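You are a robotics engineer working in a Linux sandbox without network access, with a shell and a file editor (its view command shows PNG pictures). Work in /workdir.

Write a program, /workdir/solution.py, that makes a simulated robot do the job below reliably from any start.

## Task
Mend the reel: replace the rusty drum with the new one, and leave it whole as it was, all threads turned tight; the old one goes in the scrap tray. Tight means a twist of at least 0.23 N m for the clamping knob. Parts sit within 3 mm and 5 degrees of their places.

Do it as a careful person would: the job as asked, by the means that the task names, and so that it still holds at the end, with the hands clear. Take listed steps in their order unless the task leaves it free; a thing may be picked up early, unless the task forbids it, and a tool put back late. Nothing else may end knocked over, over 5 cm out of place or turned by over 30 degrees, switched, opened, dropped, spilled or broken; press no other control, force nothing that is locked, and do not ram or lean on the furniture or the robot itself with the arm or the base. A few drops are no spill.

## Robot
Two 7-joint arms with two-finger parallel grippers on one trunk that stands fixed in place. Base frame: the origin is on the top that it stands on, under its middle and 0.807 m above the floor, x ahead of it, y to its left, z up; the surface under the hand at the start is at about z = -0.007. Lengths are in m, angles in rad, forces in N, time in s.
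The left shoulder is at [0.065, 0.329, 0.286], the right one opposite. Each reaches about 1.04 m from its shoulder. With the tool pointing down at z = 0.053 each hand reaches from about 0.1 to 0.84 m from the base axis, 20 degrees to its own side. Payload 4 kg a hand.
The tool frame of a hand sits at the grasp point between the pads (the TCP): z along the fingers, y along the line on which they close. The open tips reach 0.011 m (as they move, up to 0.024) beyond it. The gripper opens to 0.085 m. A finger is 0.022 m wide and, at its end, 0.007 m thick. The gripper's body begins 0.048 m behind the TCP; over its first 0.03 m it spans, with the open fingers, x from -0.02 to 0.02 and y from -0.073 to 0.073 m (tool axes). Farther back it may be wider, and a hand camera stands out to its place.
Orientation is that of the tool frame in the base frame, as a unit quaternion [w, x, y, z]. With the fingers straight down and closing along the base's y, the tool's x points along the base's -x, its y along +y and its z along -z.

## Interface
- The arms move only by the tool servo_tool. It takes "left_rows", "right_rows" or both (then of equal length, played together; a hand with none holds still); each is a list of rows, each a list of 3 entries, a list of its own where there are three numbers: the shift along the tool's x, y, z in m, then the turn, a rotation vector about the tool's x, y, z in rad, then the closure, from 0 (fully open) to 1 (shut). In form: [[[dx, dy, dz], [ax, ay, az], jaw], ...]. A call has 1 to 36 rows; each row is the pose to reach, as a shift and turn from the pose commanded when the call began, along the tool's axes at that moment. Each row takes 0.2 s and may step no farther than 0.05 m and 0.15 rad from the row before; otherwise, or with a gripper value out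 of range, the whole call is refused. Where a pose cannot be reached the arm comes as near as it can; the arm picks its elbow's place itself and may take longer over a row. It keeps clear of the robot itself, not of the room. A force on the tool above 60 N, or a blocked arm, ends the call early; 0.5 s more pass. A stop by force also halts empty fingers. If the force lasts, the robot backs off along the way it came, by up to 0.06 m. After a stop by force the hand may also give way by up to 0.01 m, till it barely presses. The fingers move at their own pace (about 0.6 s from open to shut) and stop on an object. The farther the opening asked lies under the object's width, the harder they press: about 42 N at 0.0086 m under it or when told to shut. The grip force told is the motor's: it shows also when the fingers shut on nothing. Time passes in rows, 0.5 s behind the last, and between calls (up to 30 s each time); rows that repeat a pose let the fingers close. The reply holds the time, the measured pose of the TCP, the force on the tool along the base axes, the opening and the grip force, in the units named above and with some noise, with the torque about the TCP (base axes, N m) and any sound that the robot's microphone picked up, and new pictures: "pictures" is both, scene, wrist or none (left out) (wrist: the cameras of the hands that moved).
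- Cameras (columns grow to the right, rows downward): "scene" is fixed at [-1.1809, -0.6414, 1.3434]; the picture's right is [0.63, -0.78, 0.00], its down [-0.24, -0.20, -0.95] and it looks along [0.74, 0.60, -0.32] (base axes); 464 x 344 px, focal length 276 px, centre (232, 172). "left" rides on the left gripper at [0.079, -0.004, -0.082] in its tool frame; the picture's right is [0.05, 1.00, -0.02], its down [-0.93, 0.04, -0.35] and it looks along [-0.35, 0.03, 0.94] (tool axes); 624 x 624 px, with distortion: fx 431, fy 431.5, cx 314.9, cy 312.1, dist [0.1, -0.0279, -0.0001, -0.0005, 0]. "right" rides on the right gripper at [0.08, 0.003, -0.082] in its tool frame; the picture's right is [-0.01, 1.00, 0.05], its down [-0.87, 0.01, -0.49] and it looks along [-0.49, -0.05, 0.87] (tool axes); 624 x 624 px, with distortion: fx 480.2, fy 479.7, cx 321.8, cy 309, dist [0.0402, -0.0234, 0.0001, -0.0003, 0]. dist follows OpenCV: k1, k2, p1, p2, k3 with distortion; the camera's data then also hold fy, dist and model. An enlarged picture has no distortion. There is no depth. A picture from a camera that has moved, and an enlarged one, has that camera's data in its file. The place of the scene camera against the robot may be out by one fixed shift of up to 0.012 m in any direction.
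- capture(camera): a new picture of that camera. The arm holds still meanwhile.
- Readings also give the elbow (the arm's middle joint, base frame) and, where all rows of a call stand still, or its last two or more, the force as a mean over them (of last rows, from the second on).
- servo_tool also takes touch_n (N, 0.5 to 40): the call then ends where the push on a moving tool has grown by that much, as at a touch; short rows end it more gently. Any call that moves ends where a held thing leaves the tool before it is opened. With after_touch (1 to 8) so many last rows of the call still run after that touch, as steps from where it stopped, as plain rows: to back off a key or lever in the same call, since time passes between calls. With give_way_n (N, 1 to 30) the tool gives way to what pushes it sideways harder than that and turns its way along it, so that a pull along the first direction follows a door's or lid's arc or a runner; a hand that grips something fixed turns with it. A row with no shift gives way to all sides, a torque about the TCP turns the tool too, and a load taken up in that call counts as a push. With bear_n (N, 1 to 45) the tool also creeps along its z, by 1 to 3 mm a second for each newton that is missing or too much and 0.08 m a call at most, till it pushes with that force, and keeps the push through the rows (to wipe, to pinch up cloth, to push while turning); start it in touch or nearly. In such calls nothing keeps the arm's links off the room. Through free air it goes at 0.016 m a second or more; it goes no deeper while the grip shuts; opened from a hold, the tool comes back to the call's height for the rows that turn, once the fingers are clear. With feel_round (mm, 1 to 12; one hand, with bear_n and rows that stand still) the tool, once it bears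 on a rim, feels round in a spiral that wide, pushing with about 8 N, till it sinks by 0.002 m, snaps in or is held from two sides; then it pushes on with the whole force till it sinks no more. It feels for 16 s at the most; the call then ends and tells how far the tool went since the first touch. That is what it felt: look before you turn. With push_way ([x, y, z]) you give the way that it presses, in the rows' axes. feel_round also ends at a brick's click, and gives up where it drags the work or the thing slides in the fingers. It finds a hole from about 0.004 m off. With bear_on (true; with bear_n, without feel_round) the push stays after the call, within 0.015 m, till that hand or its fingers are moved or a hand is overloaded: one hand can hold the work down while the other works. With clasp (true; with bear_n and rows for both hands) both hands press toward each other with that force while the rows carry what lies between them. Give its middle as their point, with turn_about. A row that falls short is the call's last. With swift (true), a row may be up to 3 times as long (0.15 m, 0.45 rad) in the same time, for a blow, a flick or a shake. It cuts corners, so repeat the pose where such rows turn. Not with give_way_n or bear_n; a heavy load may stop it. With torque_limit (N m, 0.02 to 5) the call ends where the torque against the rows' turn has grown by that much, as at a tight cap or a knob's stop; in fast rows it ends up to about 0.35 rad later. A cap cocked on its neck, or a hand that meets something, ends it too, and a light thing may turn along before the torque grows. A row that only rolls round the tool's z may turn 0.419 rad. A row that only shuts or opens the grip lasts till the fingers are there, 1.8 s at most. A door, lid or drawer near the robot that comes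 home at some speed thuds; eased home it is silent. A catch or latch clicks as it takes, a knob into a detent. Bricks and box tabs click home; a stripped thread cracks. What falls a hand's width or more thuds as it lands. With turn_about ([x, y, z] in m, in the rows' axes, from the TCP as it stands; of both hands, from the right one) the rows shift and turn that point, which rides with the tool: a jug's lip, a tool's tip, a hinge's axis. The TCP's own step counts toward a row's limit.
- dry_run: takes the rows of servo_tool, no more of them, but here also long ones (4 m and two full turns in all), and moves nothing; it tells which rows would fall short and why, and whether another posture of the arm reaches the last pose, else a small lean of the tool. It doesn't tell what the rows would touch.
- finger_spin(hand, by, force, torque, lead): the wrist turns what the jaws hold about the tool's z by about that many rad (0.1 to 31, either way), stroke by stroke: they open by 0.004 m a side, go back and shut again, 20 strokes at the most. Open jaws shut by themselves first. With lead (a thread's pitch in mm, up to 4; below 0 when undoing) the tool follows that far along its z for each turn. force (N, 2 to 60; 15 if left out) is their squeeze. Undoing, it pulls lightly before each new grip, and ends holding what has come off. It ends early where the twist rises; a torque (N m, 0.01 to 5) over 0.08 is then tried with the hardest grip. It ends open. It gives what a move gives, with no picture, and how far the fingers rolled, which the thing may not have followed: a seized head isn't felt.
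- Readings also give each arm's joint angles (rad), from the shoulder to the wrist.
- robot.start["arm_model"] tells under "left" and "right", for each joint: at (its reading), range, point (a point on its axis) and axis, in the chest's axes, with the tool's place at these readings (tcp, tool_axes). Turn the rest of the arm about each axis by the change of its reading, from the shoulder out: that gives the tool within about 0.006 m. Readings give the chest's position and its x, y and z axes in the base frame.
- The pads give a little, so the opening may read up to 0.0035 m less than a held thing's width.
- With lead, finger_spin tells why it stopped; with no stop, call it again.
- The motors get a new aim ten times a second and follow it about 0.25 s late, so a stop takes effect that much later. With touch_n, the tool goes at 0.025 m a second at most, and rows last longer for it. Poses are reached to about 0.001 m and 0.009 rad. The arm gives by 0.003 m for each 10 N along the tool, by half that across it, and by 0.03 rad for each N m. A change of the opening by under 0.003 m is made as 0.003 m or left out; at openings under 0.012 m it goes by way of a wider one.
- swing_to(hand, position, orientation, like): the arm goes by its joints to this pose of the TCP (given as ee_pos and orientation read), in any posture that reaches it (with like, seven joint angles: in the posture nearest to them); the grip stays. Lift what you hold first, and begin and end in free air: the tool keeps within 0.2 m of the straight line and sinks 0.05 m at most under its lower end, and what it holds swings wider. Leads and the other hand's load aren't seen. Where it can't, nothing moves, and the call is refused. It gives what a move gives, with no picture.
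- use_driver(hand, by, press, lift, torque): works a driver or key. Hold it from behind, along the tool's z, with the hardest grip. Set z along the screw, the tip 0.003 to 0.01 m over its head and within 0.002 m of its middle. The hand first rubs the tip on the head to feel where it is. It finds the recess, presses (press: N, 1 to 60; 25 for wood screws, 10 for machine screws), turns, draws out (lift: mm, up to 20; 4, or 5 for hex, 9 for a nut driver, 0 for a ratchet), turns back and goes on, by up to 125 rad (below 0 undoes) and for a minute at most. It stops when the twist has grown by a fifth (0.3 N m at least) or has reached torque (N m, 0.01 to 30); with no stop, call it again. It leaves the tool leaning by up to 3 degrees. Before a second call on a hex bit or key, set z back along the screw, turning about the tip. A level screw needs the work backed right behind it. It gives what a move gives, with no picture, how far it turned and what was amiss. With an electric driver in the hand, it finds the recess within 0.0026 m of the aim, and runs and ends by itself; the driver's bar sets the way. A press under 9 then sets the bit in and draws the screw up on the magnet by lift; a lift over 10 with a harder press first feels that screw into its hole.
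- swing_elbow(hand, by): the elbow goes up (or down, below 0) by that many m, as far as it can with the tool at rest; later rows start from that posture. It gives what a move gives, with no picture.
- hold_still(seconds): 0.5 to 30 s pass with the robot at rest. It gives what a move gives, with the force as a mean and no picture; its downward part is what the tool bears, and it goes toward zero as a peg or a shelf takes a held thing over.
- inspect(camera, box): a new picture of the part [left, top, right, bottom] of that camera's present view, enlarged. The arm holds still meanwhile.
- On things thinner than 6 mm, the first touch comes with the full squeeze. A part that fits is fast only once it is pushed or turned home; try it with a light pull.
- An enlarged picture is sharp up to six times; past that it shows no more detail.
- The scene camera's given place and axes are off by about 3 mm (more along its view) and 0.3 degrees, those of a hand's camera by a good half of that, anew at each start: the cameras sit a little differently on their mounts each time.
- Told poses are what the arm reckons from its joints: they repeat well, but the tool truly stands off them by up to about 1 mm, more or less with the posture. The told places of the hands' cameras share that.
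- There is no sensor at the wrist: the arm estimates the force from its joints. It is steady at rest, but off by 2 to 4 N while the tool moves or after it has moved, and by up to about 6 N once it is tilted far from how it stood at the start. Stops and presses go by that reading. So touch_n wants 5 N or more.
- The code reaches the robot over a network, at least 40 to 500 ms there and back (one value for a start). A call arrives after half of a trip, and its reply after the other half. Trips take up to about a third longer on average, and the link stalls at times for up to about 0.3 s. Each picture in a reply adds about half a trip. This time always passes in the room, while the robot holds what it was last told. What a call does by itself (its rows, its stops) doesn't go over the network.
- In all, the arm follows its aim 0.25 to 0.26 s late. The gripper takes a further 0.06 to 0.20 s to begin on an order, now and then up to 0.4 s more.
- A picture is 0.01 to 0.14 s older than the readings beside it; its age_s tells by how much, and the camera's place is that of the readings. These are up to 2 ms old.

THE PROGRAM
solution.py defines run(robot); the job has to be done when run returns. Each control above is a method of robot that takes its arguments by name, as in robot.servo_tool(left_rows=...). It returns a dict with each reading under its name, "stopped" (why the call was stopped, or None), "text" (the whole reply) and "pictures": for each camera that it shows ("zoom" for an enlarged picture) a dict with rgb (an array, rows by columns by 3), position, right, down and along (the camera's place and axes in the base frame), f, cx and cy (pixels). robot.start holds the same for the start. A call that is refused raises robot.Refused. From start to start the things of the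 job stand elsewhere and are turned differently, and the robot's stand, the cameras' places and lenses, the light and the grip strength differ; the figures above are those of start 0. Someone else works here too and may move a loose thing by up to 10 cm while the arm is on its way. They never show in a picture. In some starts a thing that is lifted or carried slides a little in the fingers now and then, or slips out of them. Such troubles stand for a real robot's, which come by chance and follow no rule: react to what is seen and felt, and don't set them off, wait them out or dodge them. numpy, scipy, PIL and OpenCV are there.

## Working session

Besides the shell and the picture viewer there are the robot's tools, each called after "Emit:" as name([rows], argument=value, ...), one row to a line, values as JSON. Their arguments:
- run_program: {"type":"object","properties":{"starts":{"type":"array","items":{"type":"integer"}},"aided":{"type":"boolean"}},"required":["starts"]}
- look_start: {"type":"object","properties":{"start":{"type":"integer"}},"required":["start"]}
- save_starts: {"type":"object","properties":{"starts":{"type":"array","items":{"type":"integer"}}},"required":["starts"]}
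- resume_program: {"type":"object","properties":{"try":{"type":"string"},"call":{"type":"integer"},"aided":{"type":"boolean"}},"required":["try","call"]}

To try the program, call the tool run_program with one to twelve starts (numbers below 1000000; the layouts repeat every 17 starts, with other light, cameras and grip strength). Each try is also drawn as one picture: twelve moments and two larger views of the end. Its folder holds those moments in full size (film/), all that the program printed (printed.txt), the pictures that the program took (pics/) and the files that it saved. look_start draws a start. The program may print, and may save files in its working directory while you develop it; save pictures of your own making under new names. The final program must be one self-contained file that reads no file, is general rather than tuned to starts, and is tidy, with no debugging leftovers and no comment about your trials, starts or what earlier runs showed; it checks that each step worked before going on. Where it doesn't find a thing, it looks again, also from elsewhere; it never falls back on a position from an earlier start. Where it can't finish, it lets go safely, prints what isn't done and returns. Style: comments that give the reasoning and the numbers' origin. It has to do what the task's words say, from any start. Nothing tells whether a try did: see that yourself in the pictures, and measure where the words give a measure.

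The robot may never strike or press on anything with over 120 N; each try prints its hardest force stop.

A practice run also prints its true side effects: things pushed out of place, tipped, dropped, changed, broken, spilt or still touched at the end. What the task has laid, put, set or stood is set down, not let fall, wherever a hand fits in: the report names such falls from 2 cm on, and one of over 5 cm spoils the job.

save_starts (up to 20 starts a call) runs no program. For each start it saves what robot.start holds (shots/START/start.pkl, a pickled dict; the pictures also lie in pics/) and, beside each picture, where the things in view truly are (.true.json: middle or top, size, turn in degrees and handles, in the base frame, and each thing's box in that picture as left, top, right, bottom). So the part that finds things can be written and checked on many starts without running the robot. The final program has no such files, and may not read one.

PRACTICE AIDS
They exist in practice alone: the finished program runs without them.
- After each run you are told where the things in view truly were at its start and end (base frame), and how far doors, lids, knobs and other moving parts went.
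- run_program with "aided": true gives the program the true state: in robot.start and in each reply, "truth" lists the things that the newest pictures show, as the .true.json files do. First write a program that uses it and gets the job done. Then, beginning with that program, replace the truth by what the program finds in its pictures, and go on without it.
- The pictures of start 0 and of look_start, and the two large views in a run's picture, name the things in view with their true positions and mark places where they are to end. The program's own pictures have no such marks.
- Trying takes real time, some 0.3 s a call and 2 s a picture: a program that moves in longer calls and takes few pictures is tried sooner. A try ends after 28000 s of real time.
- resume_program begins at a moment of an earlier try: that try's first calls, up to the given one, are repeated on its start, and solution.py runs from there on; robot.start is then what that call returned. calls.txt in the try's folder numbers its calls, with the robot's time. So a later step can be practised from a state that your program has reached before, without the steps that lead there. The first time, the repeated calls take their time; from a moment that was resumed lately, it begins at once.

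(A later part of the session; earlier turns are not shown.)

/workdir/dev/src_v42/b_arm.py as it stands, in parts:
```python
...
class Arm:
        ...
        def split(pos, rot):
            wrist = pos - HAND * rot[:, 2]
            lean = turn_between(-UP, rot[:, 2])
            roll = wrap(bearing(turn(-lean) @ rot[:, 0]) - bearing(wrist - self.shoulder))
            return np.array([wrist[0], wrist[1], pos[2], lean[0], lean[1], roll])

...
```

Emit:
run_program(starts=[136,137,138,140,142,144,146,147,149,150,151,152])

```text
start 136: the program ran to its end; ended at 1118 s after 457 calls; force stops 0; side effects: none; picture: runs/043_start136/film.png
truly, at the start (base frame, m): reel frame middle [0.186, 0.057, 0.029], turned -72.0 degrees; new drum middle [0.205, -0.121, 0.009], turned 140.0 degrees; strap spool middle [0.186, 0.057, 0.03], turned -72.0 degrees; side plate middle [0.186, 0.057, 0.048], turned -72.0 degrees; clamping knob middle [0.186, 0.057, 0.059], turned -72.0 degrees; reel scrap top [0.251, 0.337, -0.003], turned -113.0 degrees; reel leaflet middle [0.529, 0.031, 0.261], turned -90.0 degrees; leaflet riser middle [0.511, 0.031, 0.061], turned -90.0 degrees; punch lever middle [0.598, 0.463, 0.273], turned to -0.0 degrees (shut 0.0, open 60.0); punch pins middle [0.609, 0.463, 0.068], slid to -0.0 (shut 0.0, open 0.015); punch waste drawer middle [0.505, 0.464, 0.005], slid to 0.0 (shut 0.0, open 0.117); scrap tray middle [0.251, 0.337, 0.008], turned -113.0 degrees; heavy hole punch middle [0.541, 0.464, 0.044], turned -90.0 degrees; reel parts board middle [0.253, -0.233, 0.002], turned -89.0 degrees; postage label printer print button middle [0.53, -0.369, 0.089], slid to -0.0 (shut 0.0, open 0.002)
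truly, at the end (base frame, m): reel frame middle [0.185, 0.056, 0.029], turned -72.0 degrees; strap spool middle [0.186, 0.056, 0.03], turned -79.0 degrees; side plate middle [0.186, 0.056, 0.048], turned -72.0 degrees; clamping knob middle [0.185, 0.056, 0.059], turned 176.0 degrees; rusty drum middle [0.251, 0.342, 0.005], turned -75.0 degrees; reel scrap top [0.251, 0.337, -0.003], turned -113.0 degrees; receipt pad middle [0.211, -0.57, -0.004], turned 93.0 degrees; calculator one key middle [0.202, -0.707, 0.01], slid to -0.0 (shut 0.0, open 0.002); calculator four key middle [0.231, -0.706, 0.013], slid to -0.0 (shut 0.0, open 0.002); calculator clear key middle [0.173, -0.709, 0.007], slid to -0.0 (shut 0.0, open 0.002); calculator seven key middle [0.259, -0.704, 0.016], slid to -0.0 (shut 0.0, open 0.002); calculator two key middle [0.204, -0.737, 0.01], slid to -0.0 (shut 0.0, open 0.002); calculator five key middle [0.232, -0.735, 0.013], slid to -0.0 (shut 0.0, open 0.002); calculator zero key middle [0.175, -0.739, 0.007], slid to -0.0 (shut 0.0, open 0.002); calculator eight key middle [0.261, -0.734, 0.016], slid to -0.0 (shut 0.0, open 0.002); small blue t-shirt middle [0.029, -0.74, 0.027], its own corners (two of the hem, then the upper outer ends) [[-0.051, -0.747, -0.005], [0.02, -0.736, -0.005], [0.077, -0.837, -0.006], [-0.025, -0.664, -0.006]], the middle of its top edge [0.116, -0.764, 0.001], 19% lying open
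truly, parts that move: punch lever turns from 0 (shut) to 60 (open) degrees: -0 at the start, -0 to -0 on the way, -0 at the end; punch pins slides from 0 (shut) to 15 (open) mm: -0 at the start, -0 to -0 on the way, -0 at the end; punch waste drawer slides from 0 (shut) to 117 (open) mm: 0 at the start, 0 to 0 on the way, 0 at the end; postage label printer print button slides from 0 (shut) to 2 (open) mm: -0 at the start, -0 to -0 on the way, -0 at the end; calculator one key slides from 0 (shut) to 2 (open) mm: -0 at the start, -0 to -0 on the way, -0 at the end; calculator four key slides from 0 (shut) to 2 (open) mm: -0 at the start, -0 to -0 on the way, -0 at the end; calculator clear key slides from 0 (shut) to 2 (open) mm: -0 at the start, -0 to -0 on the way, -0 at the end; calculator seven key slides from 0 (shut) to 2 (open) mm: -0 at the start, -0 to -0 on the way, -0 at the end
The reel is mended.

start 137: the program ran to its end; ended at 1166 s after 438 calls; force stops 0; side effects: none; picture: runs/043_start137/film.png
truly, at the start (base frame, m): reel frame middle [0.217, -0.054, 0.034], turned -111.0 degrees; new drum middle [0.355, -0.241, 0.015], turned 124.0 degrees; strap spool middle [0.217, -0.054, 0.035], turned -111.0 degrees; side plate middle [0.217, -0.054, 0.053], turned -111.0 degrees; reel scrap top [0.281, 0.229, 0.004], turned -90.0 degrees; reel leaflet middle [0.633, -0.023, 0.267], turned -87.0 degrees; postage label printer print button middle [0.596, -0.39, 0.091], slid to -0.0 (shut 0.0, open 0.002); label roll lid middle [0.67, -0.362, 0.094], turned to -0.0 degrees (shut 0.0, open 100.0); leaflet riser middle [0.615, -0.025, 0.067], turned -87.0 degrees; reel parts board middle [0.345, -0.311, 0.008], turned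 -106.0 degrees; postage label printer middle [0.625, -0.363, 0.044], turned -88.0 degrees; scrap tray middle [0.281, 0.229, 0.014], turned -90.0 degrees; punch lever middle [0.635, 0.442, 0.283], turned to -0.0 degrees (shut 0.0, open 60.0); postage label printer plug middle [0.781, -0.439, 0.169], turned -88.0 degrees; postage label printer cord middle [0.755, -0.426, 0.05]; postal scale middle [0.609, -0.589, 0.023], turned -88.0 degrees
truly, at the end (base frame, m): reel frame middle [0.215, -0.052, 0.034], turned -113.0 degrees; new drum middle [0.215, -0.052, 0.011], turned 157.0 degrees; strap spool middle [0.215, -0.052, 0.035], turned -112.0 degrees; side plate middle [0.215, -0.052, 0.053], turned -113.0 degrees; clamping knob middle [0.215, -0.052, 0.063], turned -98.0 degrees; rusty drum middle [0.28, 0.224, 0.011], turned -90.0 degrees; reel scrap top [0.281, 0.23, 0.004], turned -90.0 degrees; receipt pad middle [0.282, -0.603, 0.002], turned -85.0 degrees; small blue t-shirt middle [0.106, -0.78, 0.034], its own corners (two of the hem, then the upper outer ends) [[0.027, -0.79, 0.001], [0.097, -0.776, 0.001], [0.158, -0.876, 0.001], [0.049, -0.705, 0.001]], the middle of its top edge [0.194, -0.801, 0.008], 19% lying open; calculator clear key middle [0.249, -0.744, 0.014], slid to -0.0 (shut 0.0, open 0.002); calculator one key middle [0.278, -0.741, 0.017], slid to -0.0 (shut 0.0, open 0.002); calculator four key middle [0.307, -0.738, 0.019], slid to -0.0 (shut 0.0, open 0.002); calculator zero key middle [0.252, -0.774, 0.014], slid to -0.0 (shut 0.0, open 0.002); calculator seven key middle [0.335, -0.736, 0.022], slid to -0.0 (shut 0.0, open 0.002); calculator two key middle [0.281, -0.771, 0.017], slid to -0.0 (shut 0.0, open 0.002); calculator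 five key middle [0.309, -0.768, 0.019], slid to -0.0 (shut 0.0, open 0.002)
truly, parts that move: postage label printer print button slides from 0 (shut) to 2 (open) mm: -0 at the start, -0 to -0 on the way, -0 at the end; label roll lid turns from 0 (shut) to 100 (open) degrees: -0 at the start, -0 to -0 on the way, -0 at the end; punch lever turns from 0 (shut) to 60 (open) degrees: -0 at the start, -0 to -0 on the way, -0 at the end; punch waste drawer slides from 0 (shut) to 118 (open) mm: 0 at the start, 0 to 0 on the way, 0 at the end; calculator seven key slides from 0 (shut) to 2 (open) mm: -0 at the start, -0 to -0 on the way, -0 at the end; calculator four key slides from 0 (shut) to 2 (open) mm: -0 at the start, -0 to -0 on the way, -0 at the end; calculator one key slides from 0 (shut) to 2 (open) mm: -0 at the start, -0 to -0 on the way, -0 at the end; calculator clear key slides from 0 (shut) to 2 (open) mm: -0 at the start, -0 to -0 on the way, -0 at the end
the part slipped out of the fingers; trying again
the part slipped out of the fingers; trying again
The reel is mended.

start 138: the program ran to its end; ended at 1055 s after 406 calls; force stops 0; side effects: none; picture: runs/043_start138/film.png
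truly, at the start (base frame, m): reel frame middle [0.199, -0.031, 0.031], turned -97.0 degrees; new drum middle [0.335, -0.355, 0.011], turned -67.0 degrees; strap spool middle [0.199, -0.031, 0.031], turned -97.0 degrees; side plate middle [0.199, -0.031, 0.049], turned -97.0 degrees; reel scrap top [0.207, 0.227, 0.001], turned -102.0 degrees; reel leaflet middle [0.587, -0.042, 0.264], turned -87.0 degrees; reel parts board middle [0.344, -0.349, 0.005], turned -76.0 degrees; leaflet riser middle [0.568, -0.043, 0.064], turned -87.0 degrees; label roll lid middle [0.64, -0.373, 0.095], turned to -0.0 degrees (shut 0.0, open 100.0); postage label printer middle [0.593, -0.376, 0.043], turned -87.0 degrees; scrap tray middle [0.207, 0.227, 0.011], turned -102.0 degrees; punch lever middle [0.578, 0.429, 0.283], turned to -0.0 degrees (shut 0.0, open 60.0)
truly, at the end (base frame, m): reel frame middle [0.196, -0.029, 0.031], turned -101.0 degrees; strap spool middle [0.196, -0.029, 0.031], turned -99.0 degrees; side plate middle [0.196, -0.029, 0.049], turned -101.0 degrees; clamping knob middle [0.196, -0.029, 0.059], turned 108.0 degrees; reel scrap top [0.207, 0.227, 0.001], turned -102.0 degrees; receipt pad middle [0.258, -0.627, -0.001], turned -84.0 degrees; calculator clear key middle [0.229, -0.769, 0.01], slid to -0.0 (shut 0.0, open 0.002); calculator one key middle [0.258, -0.765, 0.013], slid to -0.0 (shut 0.0, open 0.002); calculator four key middle [0.287, -0.761, 0.016], slid to -0.0 (shut 0.0, open 0.002); small blue t-shirt middle [0.088, -0.809, 0.03], its own corners (two of the hem, then the upper outer ends) [[0.009, -0.822, -0.002], [0.079, -0.805, -0.002], [0.142, -0.903, -0.003], [0.028, -0.736, -0.003]], the middle of its top edge [0.176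, -0.827, 0.004], 19% lying open; calculator seven key middle [0.315, -0.758, 0.019], slid to -0.0 (shut 0.0, open 0.002); calculator zero key middle [0.233, -0.799, 0.01], slid to -0.0 (shut 0.0, open 0.002); calculator two key middle [0.262, -0.795, 0.013], slid to -0.0 (shut 0.0, open 0.002); calculator five key middle [0.291, -0.791, 0.016], slid to -0.0 (shut 0.0, open 0.002); calculator eight key middle [0.319, -0.787, 0.019], slid to -0.0 (shut 0.0, open 0.002); calculator equals key middle [0.237, -0.828, 0.01], slid to -0.0 (shut 0.0, open 0.002)
truly, parts that move: label roll lid turns from 0 (shut) to 100 (open) degrees: -0 at the start, -0 to -0 on the way, -0 at the end; punch lever turns from 0 (shut) to 60 (open) degrees: -0 at the start, -0 to -0 on the way, -0 at the end; punch waste drawer slides from 0 (shut) to 120 (open) mm: 0 at the start, 0 to 0 on the way, 0 at the end; postal scale tare button slides from 0 (shut) to 2 (open) mm: -0 at the start, -0 to -0 on the way, -0 at the end; calculator clear key slides from 0 (shut) to 2 (open) mm: -0 at the start, -0 to -0 on the way, -0 at the end; calculator one key slides from 0 (shut) to 2 (open) mm: -0 at the start, -0 to -0 on the way, -0 at the end; calculator four key slides from 0 (shut) to 2 (open) mm: -0 at the start, -0 to -0 on the way, -0 at the end; calculator seven key slides from 0 (shut) to 2 (open) mm: -0 at the start, -0 to -0 on the way, -0 at the end
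The reel is mended.

start 140: the program ran to its end; ended at 1055 s after 454 calls; force stops 0; side effects: none; picture: runs/043_start140/film.png
truly, at the start (base frame, m): reel frame middle [0.202, 0.009, 0.029], turned -78.0 degrees; new drum middle [0.23, -0.27, 0.009], turned -144.0 degrees; strap spool middle [0.202, 0.009, 0.029], turned -78.0 degrees; side plate middle [0.202, 0.009, 0.048], turned -78.0 degrees; clamping knob middle [0.202, 0.009, 0.058], turned -78.0 degrees; reel scrap top [0.264, 0.299, -0.003], turned -107.0 degrees; reel leaflet middle [0.61, -0.011, 0.261], turned -94.0 degrees; leaflet riser middle [0.592, -0.01, 0.061], turned -94.0 degrees; punch lever middle [0.619, 0.45, 0.278], turned to -0.0 degrees (shut 0.0, open 60.0); reel parts board middle [0.278, -0.28, 0.002], turned -108.0 degrees; postage label printer print button middle [0.595, -0.384, 0.089], slid to -0.0 (shut 0.0, open 0.002); label roll lid middle [0.671, -0.353, 0.092], turned to -0.0 degrees (shut 0.0, open 100.0); postage label printer middle [0.625, -0.355, 0.04], turned -87.0 degrees; scrap tray middle [0.264, 0.299, 0.006], turned -107.0 degrees; alkaline battery middle [0.118, -0.185, 0.0], turned -76.0 degrees; punch waste drawer middle [0.525, 0.446, 0.006], slid to 0.0 (shut 0.0, open 0.118)
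truly, at the end (base frame, m): reel frame middle [0.202, 0.007, 0.029], turned -79.0 degrees; strap spool middle [0.202, 0.008, 0.029], turned -82.0 degrees; side plate middle [0.202, 0.008, 0.048], turned -78.0 degrees; clamping knob middle [0.202, 0.007, 0.058], turned 5.0 degrees; rusty drum middle [0.265, 0.304, 0.005], turned -75.0 degrees; reel scrap top [0.264, 0.299, -0.003], turned -107.0 degrees; receipt pad middle [0.286, -0.602, -0.004], turned -84.0 degrees; small blue t-shirt middle [0.114, -0.781, 0.027], its own corners (two of the hem, then the upper outer ends) [[0.035, -0.793, -0.005], [0.105, -0.778, -0.005], [0.167, -0.877, -0.006], [0.056, -0.708, -0.006]], the middle of its top edge [0.202, -0.801, 0.001], 19% lying open; calculator clear key middle [0.256, -0.743, 0.007], slid to -0.0 (shut 0.0, open 0.002); calculator one key middle [0.285, -0.74, 0.01], slid to -0.0 (shut 0.0, open 0.002); calculator four key middle [0.314, -0.737, 0.013], slid to -0.0 (shut 0.0, open 0.002); calculator zero key middle [0.259, -0.773, 0.007], slid to -0.0 (shut 0.0, open 0.002); calculator seven key middle [0.342, -0.733, 0.016], slid to -0.0 (shut 0.0, open 0.002); calculator two key middle [0.288, -0.77, 0.01], slid to -0.0 (shut 0.0, open 0.002); desk calculator middle [0.33, -0.78, 0.007], turned -83.0 degrees; calculator nine key middle [0.349, -0.793, 0.016], slid to -0.0 (shut 0.0, open 0.002)
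truly, parts that move: punch lever turns from 0 (shut) to 60 (open) degrees: -0 at the start, -0 to -0 on the way, -0 at the end; postage label printer print button slides from 0 (shut) to 2 (open) mm: -0 at the start, -0 to -0 on the way, -0 at the end; label roll lid turns from 0 (shut) to 100 (open) degrees: -0 at the start, -0 to -0 on the way, -0 at the end; punch waste drawer slides from 0 (shut) to 118 (open) mm: 0 at the start, 0 to 0 on the way, 0 at the end; calculator equals key slides from 0 (shut) to 2 (open) mm: -0 at the start, -0 to -0 on the way, -0 at the end; calculator plus key slides from 0 (shut) to 2 (open) mm: -0 at the start, -0 to -0 on the way, -0 at the end; calculator minus key slides from 0 (shut) to 2 (open) mm: -0 at the start, -0 to -0 on the way, -0 at the end; postal scale tare button slides from 0 (shut) to 2 (open) mm: -0 at the start, -0 to -0 on the way, -0 at the end
the part slipped out of the fingers; trying again
The reel is mended.

start 142: the program ran to its end; ended at 996 s after 424 calls; force stops 0; side effects: none; picture: runs/043_start142/film.png
truly, at the start (base frame, m): reel frame middle [0.264, -0.072, 0.031], turned -64.0 degrees; new drum middle [0.251, -0.354, 0.012], turned -57.0 degrees; strap spool middle [0.264, -0.072, 0.032], turned -64.0 degrees; side plate middle [0.264, -0.072, 0.05], turned -64.0 degrees; reel scrap top [0.305, 0.206, 0.0], turned -104.0 degrees; reel leaflet middle [0.612, -0.065, 0.264], turned -93.0 degrees; postage label printer print button middle [0.572, -0.437, 0.092], slid to -0.0 (shut 0.0, open 0.002); leaflet riser middle [0.593, -0.064, 0.064], turned -93.0 degrees; label roll lid middle [0.651, -0.414, 0.095], turned to -0.0 degrees (shut 0.0, open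 100.0); postage label printer middle [0.605, -0.411, 0.043], turned -93.0 degrees; reel parts board middle [0.278, -0.332, 0.005], turned -114.0 degrees; scrap tray middle [0.305, 0.206, 0.01], turned -104.0 degrees; postage label printer plug middle [0.755, -0.499, 0.166], turned -93.0 degrees; punch lever middle [0.676, 0.391, 0.277], turned to -0.0 degrees (shut 0.0, open 60.0); postage label printer cord middle [0.731, -0.485, 0.047]; postal scale middle [0.571, -0.635, 0.02], turned -93.0 degrees
truly, at the end (base frame, m): reel frame middle [0.264, -0.076, 0.031], turned -65.0 degrees; strap spool middle [0.264, -0.075, 0.032], turned -64.0 degrees; side plate middle [0.264, -0.075, 0.05], turned -65.0 degrees; clamping knob middle [0.264, -0.076, 0.06], turned 170.0 degrees; rusty drum middle [0.302, 0.199, 0.008], turned -90.0 degrees; reel scrap top [0.305, 0.206, 0.0], turned -104.0 degrees; receipt pad middle [0.244, -0.624, -0.001], turned -90.0 degrees; calculator clear key middle [0.2, -0.762, 0.011], slid to -0.0 (shut 0.0, open 0.002); calculator one key middle [0.229, -0.761, 0.014], slid to -0.0 (shut 0.0, open 0.002); calculator four key middle [0.258, -0.761, 0.016], slid to -0.0 (shut 0.0, open 0.002); calculator seven key middle [0.287, -0.76, 0.019], slid to -0.0 (shut 0.0, open 0.002); small blue t-shirt middle [0.055, -0.786, 0.031], its own corners (two of the hem, then the upper outer ends) [[-0.025, -0.79, -0.002], [0.046, -0.782, -0.002], [0.099, -0.886, -0.002], [0.004, -0.708, -0.002]], the middle of its top edge [0.141, -0.814, 0.005], 19% lying open; calculator zero key middle [0.2, -0.792, 0.011], slid to -0.0 (shut 0.0, open 0.002); calculator two key middle [0.229, -0.791, 0.014], slid to -0.0 (shut 0.0, open 0.002); calculator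 five key middle [0.258, -0.791, 0.016], slid to -0.0 (shut 0.0, open 0.002); calculator eight key middle [0.287, -0.79, 0.019], slid to -0.0 (shut 0.0, open 0.002)
truly, parts that move: postage label printer print button slides from 0 (shut) to 2 (open) mm: -0 at the start, -0 to -0 on the way, -0 at the end; label roll lid turns from 0 (shut) to 100 (open) degrees: -0 at the start, -0 to -0 on the way, -0 at the end; punch lever turns from 0 (shut) to 60 (open) degrees: -0 at the start, -0 to -0 on the way, -0 at the end; punch waste drawer slides from 0 (shut) to 117 (open) mm: 0 at the start, 0 to 0 on the way, 0 at the end; calculator clear key slides from 0 (shut) to 2 (open) mm: -0 at the start, -0 to -0 on the way, -0 at the end; calculator one key slides from 0 (shut) to 2 (open) mm: -0 at the start, -0 to -0 on the way, -0 at the end; calculator four key slides from 0 (shut) to 2 (open) mm: -0 at the start, -0 to -0 on the way, -0 at the end; calculator seven key slides from 0 (shut) to 2 (open) mm: -0 at the start, -0 to -0 on the way, -0 at the end
The reel is mended.

start 144: the program ran to its end; ended at 1008 s after 411 calls; force stops 0; side effects: none; picture: runs/043_start144/film.png
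truly, at the start (base frame, m): reel frame middle [0.179, -0.03, 0.028], turned -88.0 degrees; new drum middle [0.217, -0.286, 0.008], turned -170.0 degrees; strap spool middle [0.179, -0.03, 0.028], turned -88.0 degrees; side plate middle [0.179, -0.03, 0.047], turned -88.0 degrees; reel scrap top [0.299, 0.214, -0.003], turned -98.0 degrees; reel leaflet middle [0.561, -0.087, 0.26], turned -96.0 degrees; punch lever middle [0.655, 0.371, 0.265], turned to -0.0 degrees (shut 0.0, open 60.0); leaflet riser middle [0.542, -0.085, 0.06], turned -96.0 degrees; postage label printer print button middle [0.538, -0.454, 0.084], slid to -0.0 (shut 0.0, open 0.002); reel parts board middle [0.251, -0.334, 0.001], turned -78.0 degrees; label roll lid middle [0.614, -0.433, 0.087], turned to -0.0 degrees (shut 0.0, open 100.0); scrap tray middle [0.299, 0.214, 0.006], turned -98.0 degrees; postage label printer middle [0.57, -0.43, 0.038], turned -94.0 degrees; punch pins middle [0.666, 0.37, 0.065], slid to -0.0 (shut 0.0, open 0.014); punch waste drawer middle [0.565, 0.377, 0.004], slid to 0.0 (shut 0.0, open 0.113); heavy hole punch middle [0.6, 0.375, 0.042], turned -94.0 degrees
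truly, at the end (base frame, m): reel frame middle [0.179, -0.031, 0.028], turned -90.0 degrees; strap spool middle [0.18, -0.031, 0.028], turned -98.0 degrees; side plate middle [0.179, -0.031, 0.047], turned -90.0 degrees; clamping knob middle [0.179, -0.031, 0.057], turned 21.0 degrees; rusty drum middle [0.3, 0.211, 0.004], turned -94.0 degrees; reel scrap top [0.299, 0.214, -0.003], turned -98.0 degrees; receipt pad middle [0.205, -0.635, -0.005], turned -91.0 degrees; calculator one key middle [0.187, -0.772, 0.01], slid to -0.0 (shut 0.0, open 0.002); calculator four key middle [0.216, -0.772, 0.013], slid to -0.0 (shut 0.0, open 0.002); calculator clear key middle [0.158, -0.772, 0.007], slid to -0.0 (shut 0.0, open 0.002); calculator seven key middle [0.245, -0.772, 0.016], slid to -0.0 (shut 0.0, open 0.002); calculator two key middle [0.187, -0.802, 0.01], slid to -0.0 (shut 0.0, open 0.002); calculator five key middle [0.216, -0.802, 0.013], slid to -0.0 (shut 0.0, open 0.002); calculator zero key middle [0.158, -0.802, 0.007], slid to -0.0 (shut 0.0, open 0.002); calculator eight key middle [0.245, -0.802, 0.016], slid to -0.0 (shut 0.0, open 0.002); small blue t-shirt middle [0.013, -0.794, 0.027], its own corners (two of the hem, then the upper outer ends) [[-0.068, -0.796, -0.006], [0.004, -0.789, -0.006], [0.054, -0.894, -0.006], [-0.037, -0.714, -0.006]], the middle of its top edge [0.098, -0.823, 0.001], 19% lying open
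truly, parts that move: punch lever turns from 0 (shut) to 60 (open) degrees: -0 at the start, -0 to -0 on the way, -0 at the end; postage label printer print button slides from 0 (shut) to 2 (open) mm: -0 at the start, -0 to -0 on the way, -0 at the end; label roll lid turns from 0 (shut) to 100 (open) degrees: -0 at the start, -0 to -0 on the way, -0 at the end; punch pins slides from 0 (shut) to 14 (open) mm: -0 at the start, -0 to -0 on the way, -0 at the end; punch waste drawer slides from 0 (shut) to 113 (open) mm: 0 at the start, 0 to 0 on the way, 0 at the end; postal scale tare button slides from 0 (shut) to 2 (open) mm: -0 at the start, -0 to -0 on the way, -0 at the end; calculator one key slides from 0 (shut) to 2 (open) mm: -0 at the start, -0 to -0 on the way, -0 at the end; calculator four key slides from 0 (shut) to 2 (open) mm: -0 at the start, -0 to -0 on the way, -0 at the end
the fingers shut to 0.019 m, not on the spool; trying again
the spool was not where it had been; trying again
The reel is mended.

start 146: the program ran to its end; ended at 1013 s after 417 calls; force stops 0; side effects: none; picture: runs/043_start146/film.png
truly, at the start (base frame, m): reel frame middle [0.308, 0.295, 0.027], turned -118.0 degrees; new drum middle [0.345, 0.146, 0.007], turned 0.0 degrees; strap spool middle [0.308, 0.295, 0.028], turned -118.0 degrees; side plate middle [0.308, 0.295, 0.046], turned -118.0 degrees; clamping knob middle [0.308, 0.295, 0.058], turned 68.0 degrees; reel scrap top [0.182, 0.502, -0.005], turned -63.0 degrees; reel leaflet middle [0.545, 0.29, 0.258], turned -85.0 degrees; reel parts board middle [0.302, 0.033, 0.0], turned -89.0 degrees; postage label printer print button middle [0.562, -0.098, 0.087], slid to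 -0.0 (shut 0.0, open 0.002); leaflet riser middle [0.526, 0.288, 0.058], turned -85.0 degrees; punch lever middle [0.54, 0.737, 0.259], turned to -0.0 degrees (shut 0.0, open 60.0); label roll lid middle [0.638, -0.062, 0.091], turned to -0.0 degrees (shut 0.0, open 100.0); postage label printer middle [0.591, -0.067, 0.038], turned -84.0 degrees; scrap tray middle [0.182, 0.502, 0.005], turned -63.0 degrees; punch pins middle [0.55, 0.738, 0.062], slid to -0.0 (shut 0.0, open 0.014); punch waste drawer middle [0.451, 0.728, 0.002], slid to 0.0 (shut 0.0, open 0.112)
truly, at the end (base frame, m): reel frame middle [0.304, 0.295, 0.027], turned -119.0 degrees; strap spool middle [0.303, 0.295, 0.028], turned -119.0 degrees; side plate middle [0.303, 0.295, 0.046], turned -119.0 degrees; clamping knob middle [0.304, 0.295, 0.057], turned 33.0 degrees; small blue t-shirt middle [0.103, -0.519, 0.025], its own corners (two of the hem, then the upper outer ends) [[0.024, -0.535, -0.008], [0.094, -0.516, -0.008], [0.161, -0.611, -0.008], [0.041, -0.449, -0.008]], the middle of its top edge [0.192, -0.534, -0.001], 19% lying open; calculator plus key middle [0.258, -0.562, 0.005], slid to -0.0 (shut 0.0, open 0.002); scrap tray middle [0.182, 0.502, 0.005], turned -63.0 degrees; calculator equals key middle [0.253, -0.533, 0.005], slid to -0.0 (shut 0.0, open 0.002); calculator zero key middle [0.248, -0.503, 0.005], slid to -0.0 (shut 0.0, open 0.002); calculator minus key middle [0.287, -0.557, 0.008], slid to -0.0 (shut 0.0, open 0.002); calculator three key middle [0.281, -0.528, 0.008], slid to -0.0 (shut 0.0, open 0.002); calculator clear key middle [0.243, -0.474, 0.005], slid to -0.0 (shut 0.0, open 0.002); calculator two key middle [0.276, -0.498, 0.008], slid to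 -0.0 (shut 0.0, open 0.002); calculator times key middle [0.315, -0.553, 0.011], slid to -0.0 (shut 0.0, open 0.002); calculator six key middle [0.31, -0.523, 0.011], slid to -0.0 (shut 0.0, open 0.002); calculator one key middle [0.271, -0.469, 0.008], slid to -0.0 (shut 0.0, open 0.002)
truly, parts that move: postage label printer print button slides from 0 (shut) to 2 (open) mm: -0 at the start, -0 to -0 on the way, -0 at the end; punch lever turns from 0 (shut) to 60 (open) degrees: -0 at the start, -0 to -0 on the way, -0 at the end; label roll lid turns from 0 (shut) to 100 (open) degrees: -0 at the start, -0 to -0 on the way, -0 at the end; punch pins slides from 0 (shut) to 14 (open) mm: -0 at the start, -0 to -0 on the way, -0 at the end; punch waste drawer slides from 0 (shut) to 112 (open) mm: 0 at the start, 0 to 0 on the way, 0 at the end; calculator seven key slides from 0 (shut) to 2 (open) mm: -0 at the start, -0 to -0 on the way, -0 at the end; postal scale tare button slides from 0 (shut) to 2 (open) mm: -0 at the start, -0 to -0 on the way, -0 at the end; calculator four key slides from 0 (shut) to 2 (open) mm: -0 at the start, -0 to -0 on the way, -0 at the end
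The reel is mended.

start 147: the program ran to its end; ended at 1003 s after 421 calls; force stops 0; side effects: none; picture: runs/043_start147/film.png
truly, at the start (base frame, m): reel frame middle [0.225, -0.021, 0.025], turned -86.0 degrees; new drum middle [0.206, -0.38, 0.006], turned -45.0 degrees; strap spool middle [0.225, -0.021, 0.026], turned -86.0 degrees; side plate middle [0.225, -0.021, 0.044], turned -86.0 degrees; clamping knob middle [0.225, -0.021, 0.054], turned -86.0 degrees; reel scrap top [0.248, 0.178, -0.005], turned -113.0 degrees; reel leaflet middle [0.594, -0.134, 0.259], turned -99.0 degrees; leaflet riser middle [0.576, -0.131, 0.059], turned -99.0 degrees; reel parts board middle [0.263, -0.375, 0.0], turned -83.0 degrees; postage label printer print button middle [0.539, -0.495, 0.082], slid to -0.0 (shut 0.0, open 0.002); punch lever middle [0.624, 0.334, 0.266], turned to -0.0 degrees (shut 0.0, open 60.0); label roll lid middle [0.614, -0.471, 0.085], turned to -0.0 degrees (shut 0.0, open 100.0); scrap tray middle [0.248, 0.178, 0.005], turned -113.0 degrees; postage label printer middle [0.57, -0.469, 0.035], turned -92.0 degrees
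truly, at the end (base frame, m): reel frame middle [0.227, -0.027, 0.025], turned -90.0 degrees; strap spool middle [0.227, -0.028, 0.026], turned -97.0 degrees; side plate middle [0.228, -0.028, 0.044], turned -90.0 degrees; clamping knob middle [0.227, -0.027, 0.054], turned -177.0 degrees; rusty drum middle [0.25, 0.182, 0.002], turned -75.0 degrees; reel scrap top [0.248, 0.178, -0.005], turned -113.0 degrees; receipt pad middle [0.213, -0.689, -0.006], turned -89.0 degrees; reel parts board middle [0.263, -0.375, 0.0], turned -83.0 degrees; calculator one key middle [0.201, -0.827, 0.008], slid to -0.0 (shut 0.0, open 0.002); calculator four key middle [0.23, -0.825, 0.011], slid to -0.0 (shut 0.0, open 0.002); calculator clear key middle [0.172, -0.828, 0.005], slid to -0.0 (shut 0.0, open 0.002); calculator seven key middle [0.259, -0.824, 0.014], slid to -0.0 (shut 0.0, open 0.002); calculator two key middle [0.202, -0.857, 0.008], slid to -0.0 (shut 0.0, open 0.002); calculator five key middle [0.231, -0.855, 0.011], slid to -0.0 (shut 0.0, open 0.002); calculator zero key middle [0.173, -0.858, 0.005], slid to -0.0 (shut 0.0, open 0.002); calculator eight key middle [0.26, -0.854, 0.014], slid to -0.0 (shut 0.0, open 0.002)
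truly, parts that move: postage label printer print button slides from 0 (shut) to 2 (open) mm: -0 at the start, -0 to -0 on the way, -0 at the end; punch lever turns from 0 (shut) to 60 (open) degrees: -0 at the start, -0 to -0 on the way, -0 at the end; label roll lid turns from 0 (shut) to 100 (open) degrees: -0 at the start, -0 to -0 on the way, -0 at the end; punch waste drawer slides from 0 (shut) to 114 (open) mm: 0 at the start, 0 to 0 on the way, 0 at the end; postal scale tare button slides from 0 (shut) to 2 (open) mm: -0 at the start, -0 to -0 on the way, -0 at the end; calculator one key slides from 0 (shut) to 2 (open) mm: -0 at the start, -0 to -0 on the way, -0 at the end; calculator four key slides from 0 (shut) to 2 (open) mm: -0 at the start, -0 to -0 on the way, -0 at the end; calculator clear key slides from 0 (shut) to 2 (open) mm: -0 at the start, -0 to -0 on the way, -0 at the end
The reel is mended.

start 149: the program ran to its end; ended at 1105 s after 441 calls; force stops 0; side effects: none; picture: runs/043_start149/film.png
truly, at the start (base frame, m): reel frame middle [0.287, 0.272, 0.027], turned -135.0 degrees; new drum middle [0.267, -0.011, 0.008], turned 144.0 degrees; strap spool middle [0.287, 0.272, 0.028], turned -135.0 degrees; side plate middle [0.287, 0.272, 0.046], turned -135.0 degrees; clamping knob middle [0.287, 0.272, 0.056], turned -3.0 degrees; reel scrap top [0.271, 0.496, -0.003], turned -91.0 degrees; punch lever middle [0.693, 0.637, 0.274], turned to -0.0 degrees (shut 0.0, open 60.0); reel leaflet middle [0.61, 0.191, 0.26], turned -103.0 degrees; reel parts board middle [0.276, -0.059, 0.001], turned -89.0 degrees; leaflet riser middle [0.592, 0.195, 0.06], turned -103.0 degrees; postage label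 printer print button middle [0.546, -0.184, 0.087], slid to -0.0 (shut 0.0, open 0.002); punch waste drawer middle [0.599, 0.646, 0.005], slid to 0.0 (shut 0.0, open 0.117); punch pins middle [0.703, 0.636, 0.068], slid to -0.0 (shut 0.0, open 0.015); scrap tray middle [0.271, 0.496, 0.007], turned -91.0 degrees; heavy hole punch middle [0.635, 0.643, 0.044], turned -96.0 degrees; label roll lid middle [0.625, -0.165, 0.09], turned to -0.0 degrees (shut 0.0, open 100.0)
truly, at the end (base frame, m): reel frame middle [0.282, 0.272, 0.027], turned -139.0 degrees; new drum middle [0.282, 0.272, 0.004], turned 152.0 degrees; strap spool middle [0.281, 0.272, 0.028], turned -138.0 degrees; side plate middle [0.282, 0.273, 0.046], turned -139.0 degrees; clamping knob middle [0.282, 0.272, 0.056], turned 45.0 degrees; rusty drum middle [0.275, 0.494, 0.004], turned -105.0 degrees; reel scrap top [0.271, 0.496, -0.003], turned -91.0 degrees; calculator minus key middle [0.183, -0.58, 0.01], slid to -0.0 (shut 0.0, open 0.002); calculator times key middle [0.212, -0.581, 0.013], slid to -0.0 (shut 0.0, open 0.002); calculator three key middle [0.184, -0.55, 0.01], slid to -0.0 (shut 0.0, open 0.002); calculator six key middle [0.213, -0.551, 0.013], slid to -0.0 (shut 0.0, open 0.002); calculator plus key middle [0.154, -0.58, 0.007], slid to -0.0 (shut 0.0, open 0.002); calculator divide key middle [0.241, -0.582, 0.016], slid to -0.0 (shut 0.0, open 0.002); calculator equals key middle [0.155, -0.55, 0.007], slid to -0.0 (shut 0.0, open 0.002); calculator nine key middle [0.242, -0.552, 0.016], slid to -0.0 (shut 0.0, open 0.002); calculator two key middle [0.185, -0.52, 0.01], slid to -0.0 (shut 0.0, open 0.002)
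truly, parts that move: punch lever turns from 0 (shut) to 60 (open) degrees: -0 at the start, -0 to -0 on the way, -0 at the end; postage label printer print button slides from 0 (shut) to 2 (open) mm: -0 at the start, -0 to -0 on the way, -0 at the end; punch waste drawer slides from 0 (shut) to 117 (open) mm: 0 at the start, 0 to 0 on the way, 0 at the end; punch pins slides from 0 (shut) to 15 (open) mm: -0 at the start, -0 to -0 on the way, -0 at the end; label roll lid turns from 0 (shut) to 100 (open) degrees: -0 at the start, -0 to -0 on the way, -0 at the end; calculator four key slides from 0 (shut) to 2 (open) mm: -0 at the start, -0 to -0 on the way, -0 at the end; calculator seven key slides from 0 (shut) to 2 (open) mm: -0 at the start, -0 to -0 on the way, -0 at the end; postal scale tare button slides from 0 (shut) to 2 (open) mm: -0 at the start, -0 to -0 on the way, -0 at the end
the part slipped out of the fingers; trying again
The reel is mended.

start 150: the program ran to its end; ended at 989 s after 407 calls; force stops 0; side effects: none; picture: runs/043_start150/film.png
truly, at the start (base frame, m): reel frame middle [0.23, 0.354, 0.027], turned -80.0 degrees; strap spool middle [0.23, 0.354, 0.027], turned -80.0 degrees; side plate middle [0.23, 0.354, 0.046], turned -80.0 degrees; reel scrap top [0.285, 0.554, -0.005], turned -104.0 degrees; reel parts board middle [0.23, 0.031, 0.0], turned -58.0 degrees; postage label printer print button middle [0.529, -0.133, 0.085], slid to -0.0 (shut 0.0, open 0.002); reel leaflet middle [0.607, 0.253, 0.259], turned -90.0 degrees; punch lever middle [0.617, 0.697, 0.269], turned to -0.0 degrees (shut 0.0, open 60.0); leaflet riser middle [0.588, 0.253, 0.058], turned -90.0 degrees; label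 roll lid middle [0.606, -0.108, 0.088], turned to -0.0 degrees (shut 0.0, open 100.0); postage label printer middle [0.56, -0.107, 0.037], turned -92.0 degrees; scrap tray middle [0.285, 0.554, 0.005], turned -104.0 degrees; punch waste drawer middle [0.524, 0.7, 0.003], slid to 0.0 (shut 0.0, open 0.116); heavy hole punch middle [0.56, 0.699, 0.041], turned -92.0 degrees; postage label printer plug middle [0.712, -0.192, 0.16], turned -92.0 degrees
truly, at the end (base frame, m): reel frame middle [0.23, 0.352, 0.027], turned -81.0 degrees; strap spool middle [0.23, 0.352, 0.027], turned -89.0 degrees; side plate middle [0.23, 0.352, 0.046], turned -81.0 degrees; clamping knob middle [0.23, 0.352, 0.056], turned -24.0 degrees; rusty drum middle [0.285, 0.55, 0.003], turned 60.0 degrees; reel scrap top [0.285, 0.554, -0.005], turned -104.0 degrees; calculator minus key middle [0.194, -0.553, 0.008], slid to -0.0 (shut 0.0, open 0.002); calculator times key middle [0.223, -0.552, 0.011], slid to -0.0 (shut 0.0, open 0.002); calculator plus key middle [0.165, -0.554, 0.005], slid to -0.0 (shut 0.0, open 0.002); calculator three key middle [0.193, -0.523, 0.008], slid to -0.0 (shut 0.0, open 0.002); calculator six key middle [0.222, -0.522, 0.011], slid to -0.0 (shut 0.0, open 0.002); calculator equals key middle [0.164, -0.524, 0.005], slid to -0.0 (shut 0.0, open 0.002); calculator divide key middle [0.252, -0.551, 0.014], slid to -0.0 (shut 0.0, open 0.002); calculator nine key middle [0.251, -0.521, 0.014], slid to -0.0 (shut 0.0, open 0.002); calculator two key middle [0.192, -0.493, 0.008], slid to -0.0 (shut 0.0, open 0.002); calculator five key middle [0.221, -0.492, 0.011], slid to -0.0 (shut 0.0, open 0.002)
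truly, parts that move: postage label printer print button slides from 0 (shut) to 2 (open) mm: -0 at the start, -0 to -0 on the way, -0 at the end; punch lever turns from 0 (shut) to 60 (open) degrees: -0 at the start, -0 to -0 on the way, -0 at the end; label roll lid turns from 0 (shut) to 100 (open) degrees: -0 at the start, -0 to -0 on the way, -0 at the end; punch waste drawer slides from 0 (shut) to 116 (open) mm: 0 at the start, 0 to 0 on the way, 0 at the end; calculator four key slides from 0 (shut) to 2 (open) mm: -0 at the start, -0 to -0 on the way, -0 at the end; calculator nine key slides from 0 (shut) to 2 (open) mm: -0 at the start, -0 to -0 on the way, -0 at the end; postal scale tare button slides from 0 (shut) to 2 (open) mm: -0 at the start, -0 to -0 on the way, -0 at the end; calculator divide key slides from 0 (shut) to 2 (open) mm: -0 at the start, -0 to -0 on the way, -0 at the end
The reel is mended.

start 151: the program ran to its end; ended at 954 s after 413 calls; force stops 0; side effects: none; picture: runs/043_start151/film.png
truly, at the start (base frame, m): reel frame middle [0.201, -0.038, 0.03], turned -82.0 degrees; new drum middle [0.316, -0.27, 0.01], turned -141.0 degrees; strap spool middle [0.201, -0.038, 0.031], turned -82.0 degrees; side plate middle [0.201, -0.038, 0.05], turned -82.0 degrees; clamping knob middle [0.201, -0.038, 0.062], turned -55.0 degrees; reel scrap top [0.22, 0.179, -0.002], turned -119.0 degrees; punch waste drawer middle [0.446, 0.36, 0.006], slid to 0.0 (shut 0.0, open 0.115); punch lever middle [0.538, 0.364, 0.27], turned to -0.0 degrees (shut 0.0, open 60.0); punch pins middle [0.548, 0.365, 0.067], slid to -0.0 (shut 0.0, open 0.015); heavy hole punch middle [0.481, 0.362, 0.044], turned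 -87.0 degrees; scrap tray middle [0.22, 0.179, 0.007], turned -119.0 degrees; reel leaflet middle [0.565, -0.078, 0.261], turned -85.0 degrees; leaflet riser middle [0.547, -0.08, 0.061], turned -85.0 degrees; reel parts board middle [0.294, -0.295, 0.003], turned -87.0 degrees; postage label printer print button middle [0.514, -0.47, 0.088], slid to -0.0 (shut 0.0, open 0.002); alkaline battery middle [0.067, -0.225, 0.0], turned -28.0 degrees
truly, at the end (base frame, m): reel frame middle [0.198, -0.037, 0.03], turned -84.0 degrees; strap spool middle [0.198, -0.037, 0.031], turned -94.0 degrees; side plate middle [0.198, -0.037, 0.05], turned -84.0 degrees; clamping knob middle [0.198, -0.037, 0.06], turned -175.0 degrees; rusty drum middle [0.221, 0.177, 0.006], turned -75.0 degrees; reel scrap top [0.22, 0.179, -0.002], turned -119.0 degrees; receipt pad middle [0.205, -0.687, -0.004], turned -84.0 degrees; calculator four key middle [0.231, -0.822, 0.014], slid to -0.0 (shut 0.0, open 0.002); calculator one key middle [0.203, -0.825, 0.011], slid to -0.0 (shut 0.0, open 0.002); calculator seven key middle [0.26, -0.818, 0.017], slid to -0.0 (shut 0.0, open 0.002); calculator clear key middle [0.174, -0.828, 0.008], slid to -0.0 (shut 0.0, open 0.002); calculator eight key middle [0.264, -0.848, 0.017], slid to -0.0 (shut 0.0, open 0.002); punch lever middle [0.538, 0.364, 0.27], turned to -0.0 degrees (shut 0.0, open 60.0); postal scale tare button middle [0.431, -0.742, 0.021], slid to -0.0 (shut 0.0, open 0.002); small blue t-shirt middle [0.032, -0.866, 0.028], its own corners (two of the hem, then the upper outer ends) [[-0.048, -0.878, -0.005], [0.023, -0.863, -0.005], [0.085, -0.961, -0.005], [-0.026, -0.793, -0.005]], the middle of its top edge [0.12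, -0.886, 0.002], 19% lying open; reel parts board middle [0.294, -0.295, 0.003], turned -87.0 degrees
truly, parts that move: punch waste drawer slides from 0 (shut) to 115 (open) mm: 0 at the start, 0 to 0 on the way, 0 at the end; punch lever turns from 0 (shut) to 60 (open) degrees: -0 at the start, -0 to -0 on the way, -0 at the end; punch pins slides from 0 (shut) to 15 (open) mm: -0 at the start, -0 to -0 on the way, -0 at the end; postage label printer print button slides from 0 (shut) to 2 (open) mm: -0 at the start, -0 to -0 on the way, -0 at the end; label roll lid turns from 0 (shut) to 100 (open) degrees: -0 at the start, -0 to -0 on the way, -0 at the end; calculator zero key slides from 0 (shut) to 2 (open) mm: -0 at the start, -0 to -0 on the way, -0 at the end; postal scale tare button slides from 0 (shut) to 2 (open) mm: -0 at the start, -0 to -0 on the way, -0 at the end; calculator four key slides from 0 (shut) to 2 (open) mm: -0 at the start, -0 to -0 on the way, -0 at the end
the fingers shut to 0.019 m, not on the spool; trying again
the spool was not where it had been; trying again
the part slipped out of the fingers; trying again
The reel is mended.

start 152: the program ran to its end; ended at 1003 s after 409 calls; force stops 0; side effects: none; picture: runs/043_start152/film.png
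truly, at the start (base frame, m): reel frame middle [0.253, 0.221, 0.026], turned -92.0 degrees; new drum middle [0.315, 0.038, 0.008], turned 115.0 degrees; strap spool middle [0.253, 0.221, 0.027], turned -92.0 degrees; side plate middle [0.253, 0.221, 0.045], turned -92.0 degrees; clamping knob middle [0.253, 0.221, 0.055], turned -134.0 degrees; reel scrap top [0.272, 0.441, -0.004], turned -97.0 degrees; reel leaflet middle [0.569, 0.171, 0.26], turned -96.0 degrees; leaflet riser middle [0.55, 0.173, 0.06], turned -96.0 degrees; reel parts board middle [0.299, -0.035, 0.001], turned -96.0 degrees; scrap tray middle [0.272, 0.441, 0.006], turned -97.0 degrees; label roll lid middle [0.6, -0.165, 0.092], turned to -0.0 degrees (shut 0.0, open 100.0); postage label printer middle [0.553, -0.162, 0.04], turned -94.0 degrees; punch waste drawer middle [0.544, 0.645, 0.004], slid to 0.0 (shut 0.0, open 0.112); punch pins middle [0.643, 0.639, 0.064], slid to -0.0 (shut 0.0, open 0.014); heavy hole punch middle [0.578, 0.643, 0.041], turned -94.0 degrees
truly, at the end (base frame, m): reel frame middle [0.252, 0.221, 0.026], turned -92.0 degrees; new drum middle [0.253, 0.22, 0.004], turned 82.0 degrees; strap spool middle [0.253, 0.22, 0.027], turned -83.0 degrees; side plate middle [0.252, 0.221, 0.045], turned -92.0 degrees; clamping knob middle [0.252, 0.221, 0.054], turned -39.0 degrees; rusty drum middle [0.272, 0.44, 0.004], turned -90.0 degrees; reel scrap top [0.272, 0.441, -0.004], turned -97.0 degrees; calculator six key middle [0.202, -0.567, 0.013], slid to -0.0 (shut 0.0, open 0.002); calculator three key middle [0.173, -0.567, 0.01], slid to -0.0 (shut 0.0, open 0.002); calculator times key middle [0.202, -0.597, 0.013], slid to -0.0 (shut 0.0, open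 0.002); calculator five key middle [0.202, -0.537, 0.013], slid to -0.0 (shut 0.0, open 0.002); calculator nine key middle [0.231, -0.567, 0.016], slid to -0.0 (shut 0.0, open 0.002); calculator minus key middle [0.173, -0.597, 0.01], slid to -0.0 (shut 0.0, open 0.002); calculator two key middle [0.173, -0.537, 0.01], slid to -0.0 (shut 0.0, open 0.002); calculator divide key middle [0.231, -0.597, 0.016], slid to -0.0 (shut 0.0, open 0.002); calculator eight key middle [0.231, -0.537, 0.016], slid to -0.0 (shut 0.0, open 0.002)
truly, parts that move: label roll lid turns from 0 (shut) to 100 (open) degrees: -0 at the start, -0 to -0 on the way, -0 at the end; punch waste drawer slides from 0 (shut) to 112 (open) mm: 0 at the start, 0 to 0 on the way, 0 at the end; punch pins slides from 0 (shut) to 14 (open) mm: -0 at the start, -0 to -0 on the way, -0 at the end; top left bench drawer slides from 0 (shut) to 450 (open) mm: 0 at the start, 0 to 0 on the way, 0 at the end; postage label printer print button slides from 0 (shut) to 2 (open) mm: -0 at the start, -0 to -0 on the way, -0 at the end; postal scale tare button slides from 0 (shut) to 2 (open) mm: -0 at the start, -0 to -0 on the way, -0 at the end; calculator one key slides from 0 (shut) to 2 (open) mm: -0 at the start, -0 to -0 on the way, -0 at the end; calculator clear key slides from 0 (shut) to 2 (open) mm: -0 at the start, -0 to -0 on the way, -0 at the end
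The reel is mended.
```

```bash
cd /workdir/runs && tail -22 043_start136/calls.txt | cut -c1-170 | head -12; cat > /workdir/dev/verify.py <<'E'
import sys, glob, os, cv2, numpy as np
rows = []
for d in sys.argv[1:]:
    fs = sorted([f for f in glob.glob(d + '/pics/*.png') if not os.path.basename(f).startswith('000')], key=lambda f: int(os.path.basename(f).split('_')[0]))[10:]
    ims = [cv2.imread(f) for f in fs]; c = [im[150:470, 170:470].astype(float) + 8 for im in ims]
    red = [((x[..., 2] / x[..., 1] > 1.6) & (x[..., 1] / x[..., 0] < 1.35)).mean() for x in c]; blue = [((x[..., 0] / x[..., 2] > 1.5) & (x[..., 0] > 80)).mean() for x in c]
    t = max(i for i, r in enumerate(red) if r > 0.6 * max(red)); b = [i for i, v in enumerate(blue) if v > 0.012 and i > t]; k = 0
    while k + 1 < len(b) and b[k + 1] == b[k] + 1: k += 1
    row = np.hstack([cv2.resize(ims[i][40:540, 70:570], (200, 200), interpolation=cv2.INTER_AREA) for i in (t, b[k], -1)]); cv2.putText(row, d.split('start')[1], (3, 16), 0, 0.6, (0, 255, 255), 2); rows.append(row)
if len(rows) % 2: rows.append(rows[0] * 0)
cv2.imwrite('/tmp/m.png', np.vstack([np.hstack(rows[i:i + 2]) for i in range(0, len(rows), 2)]))
E
python3 /workdir/dev/verify.py 043_start*
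```

```text
436 1075.2 s servo_tool
437 1076.6 s servo_tool
438 1078.1 s servo_tool
439 1079.3 s servo_tool
440 1080.1 s servo_tool
441 1082.5 s servo_tool
442 1084.1 s servo_tool
443 1084.9 s servo_tool
444 1088.9 s servo_tool
445 1095.2 s swing_to
446 1098.0 s servo_tool
447 1100.4 s swing_to
```

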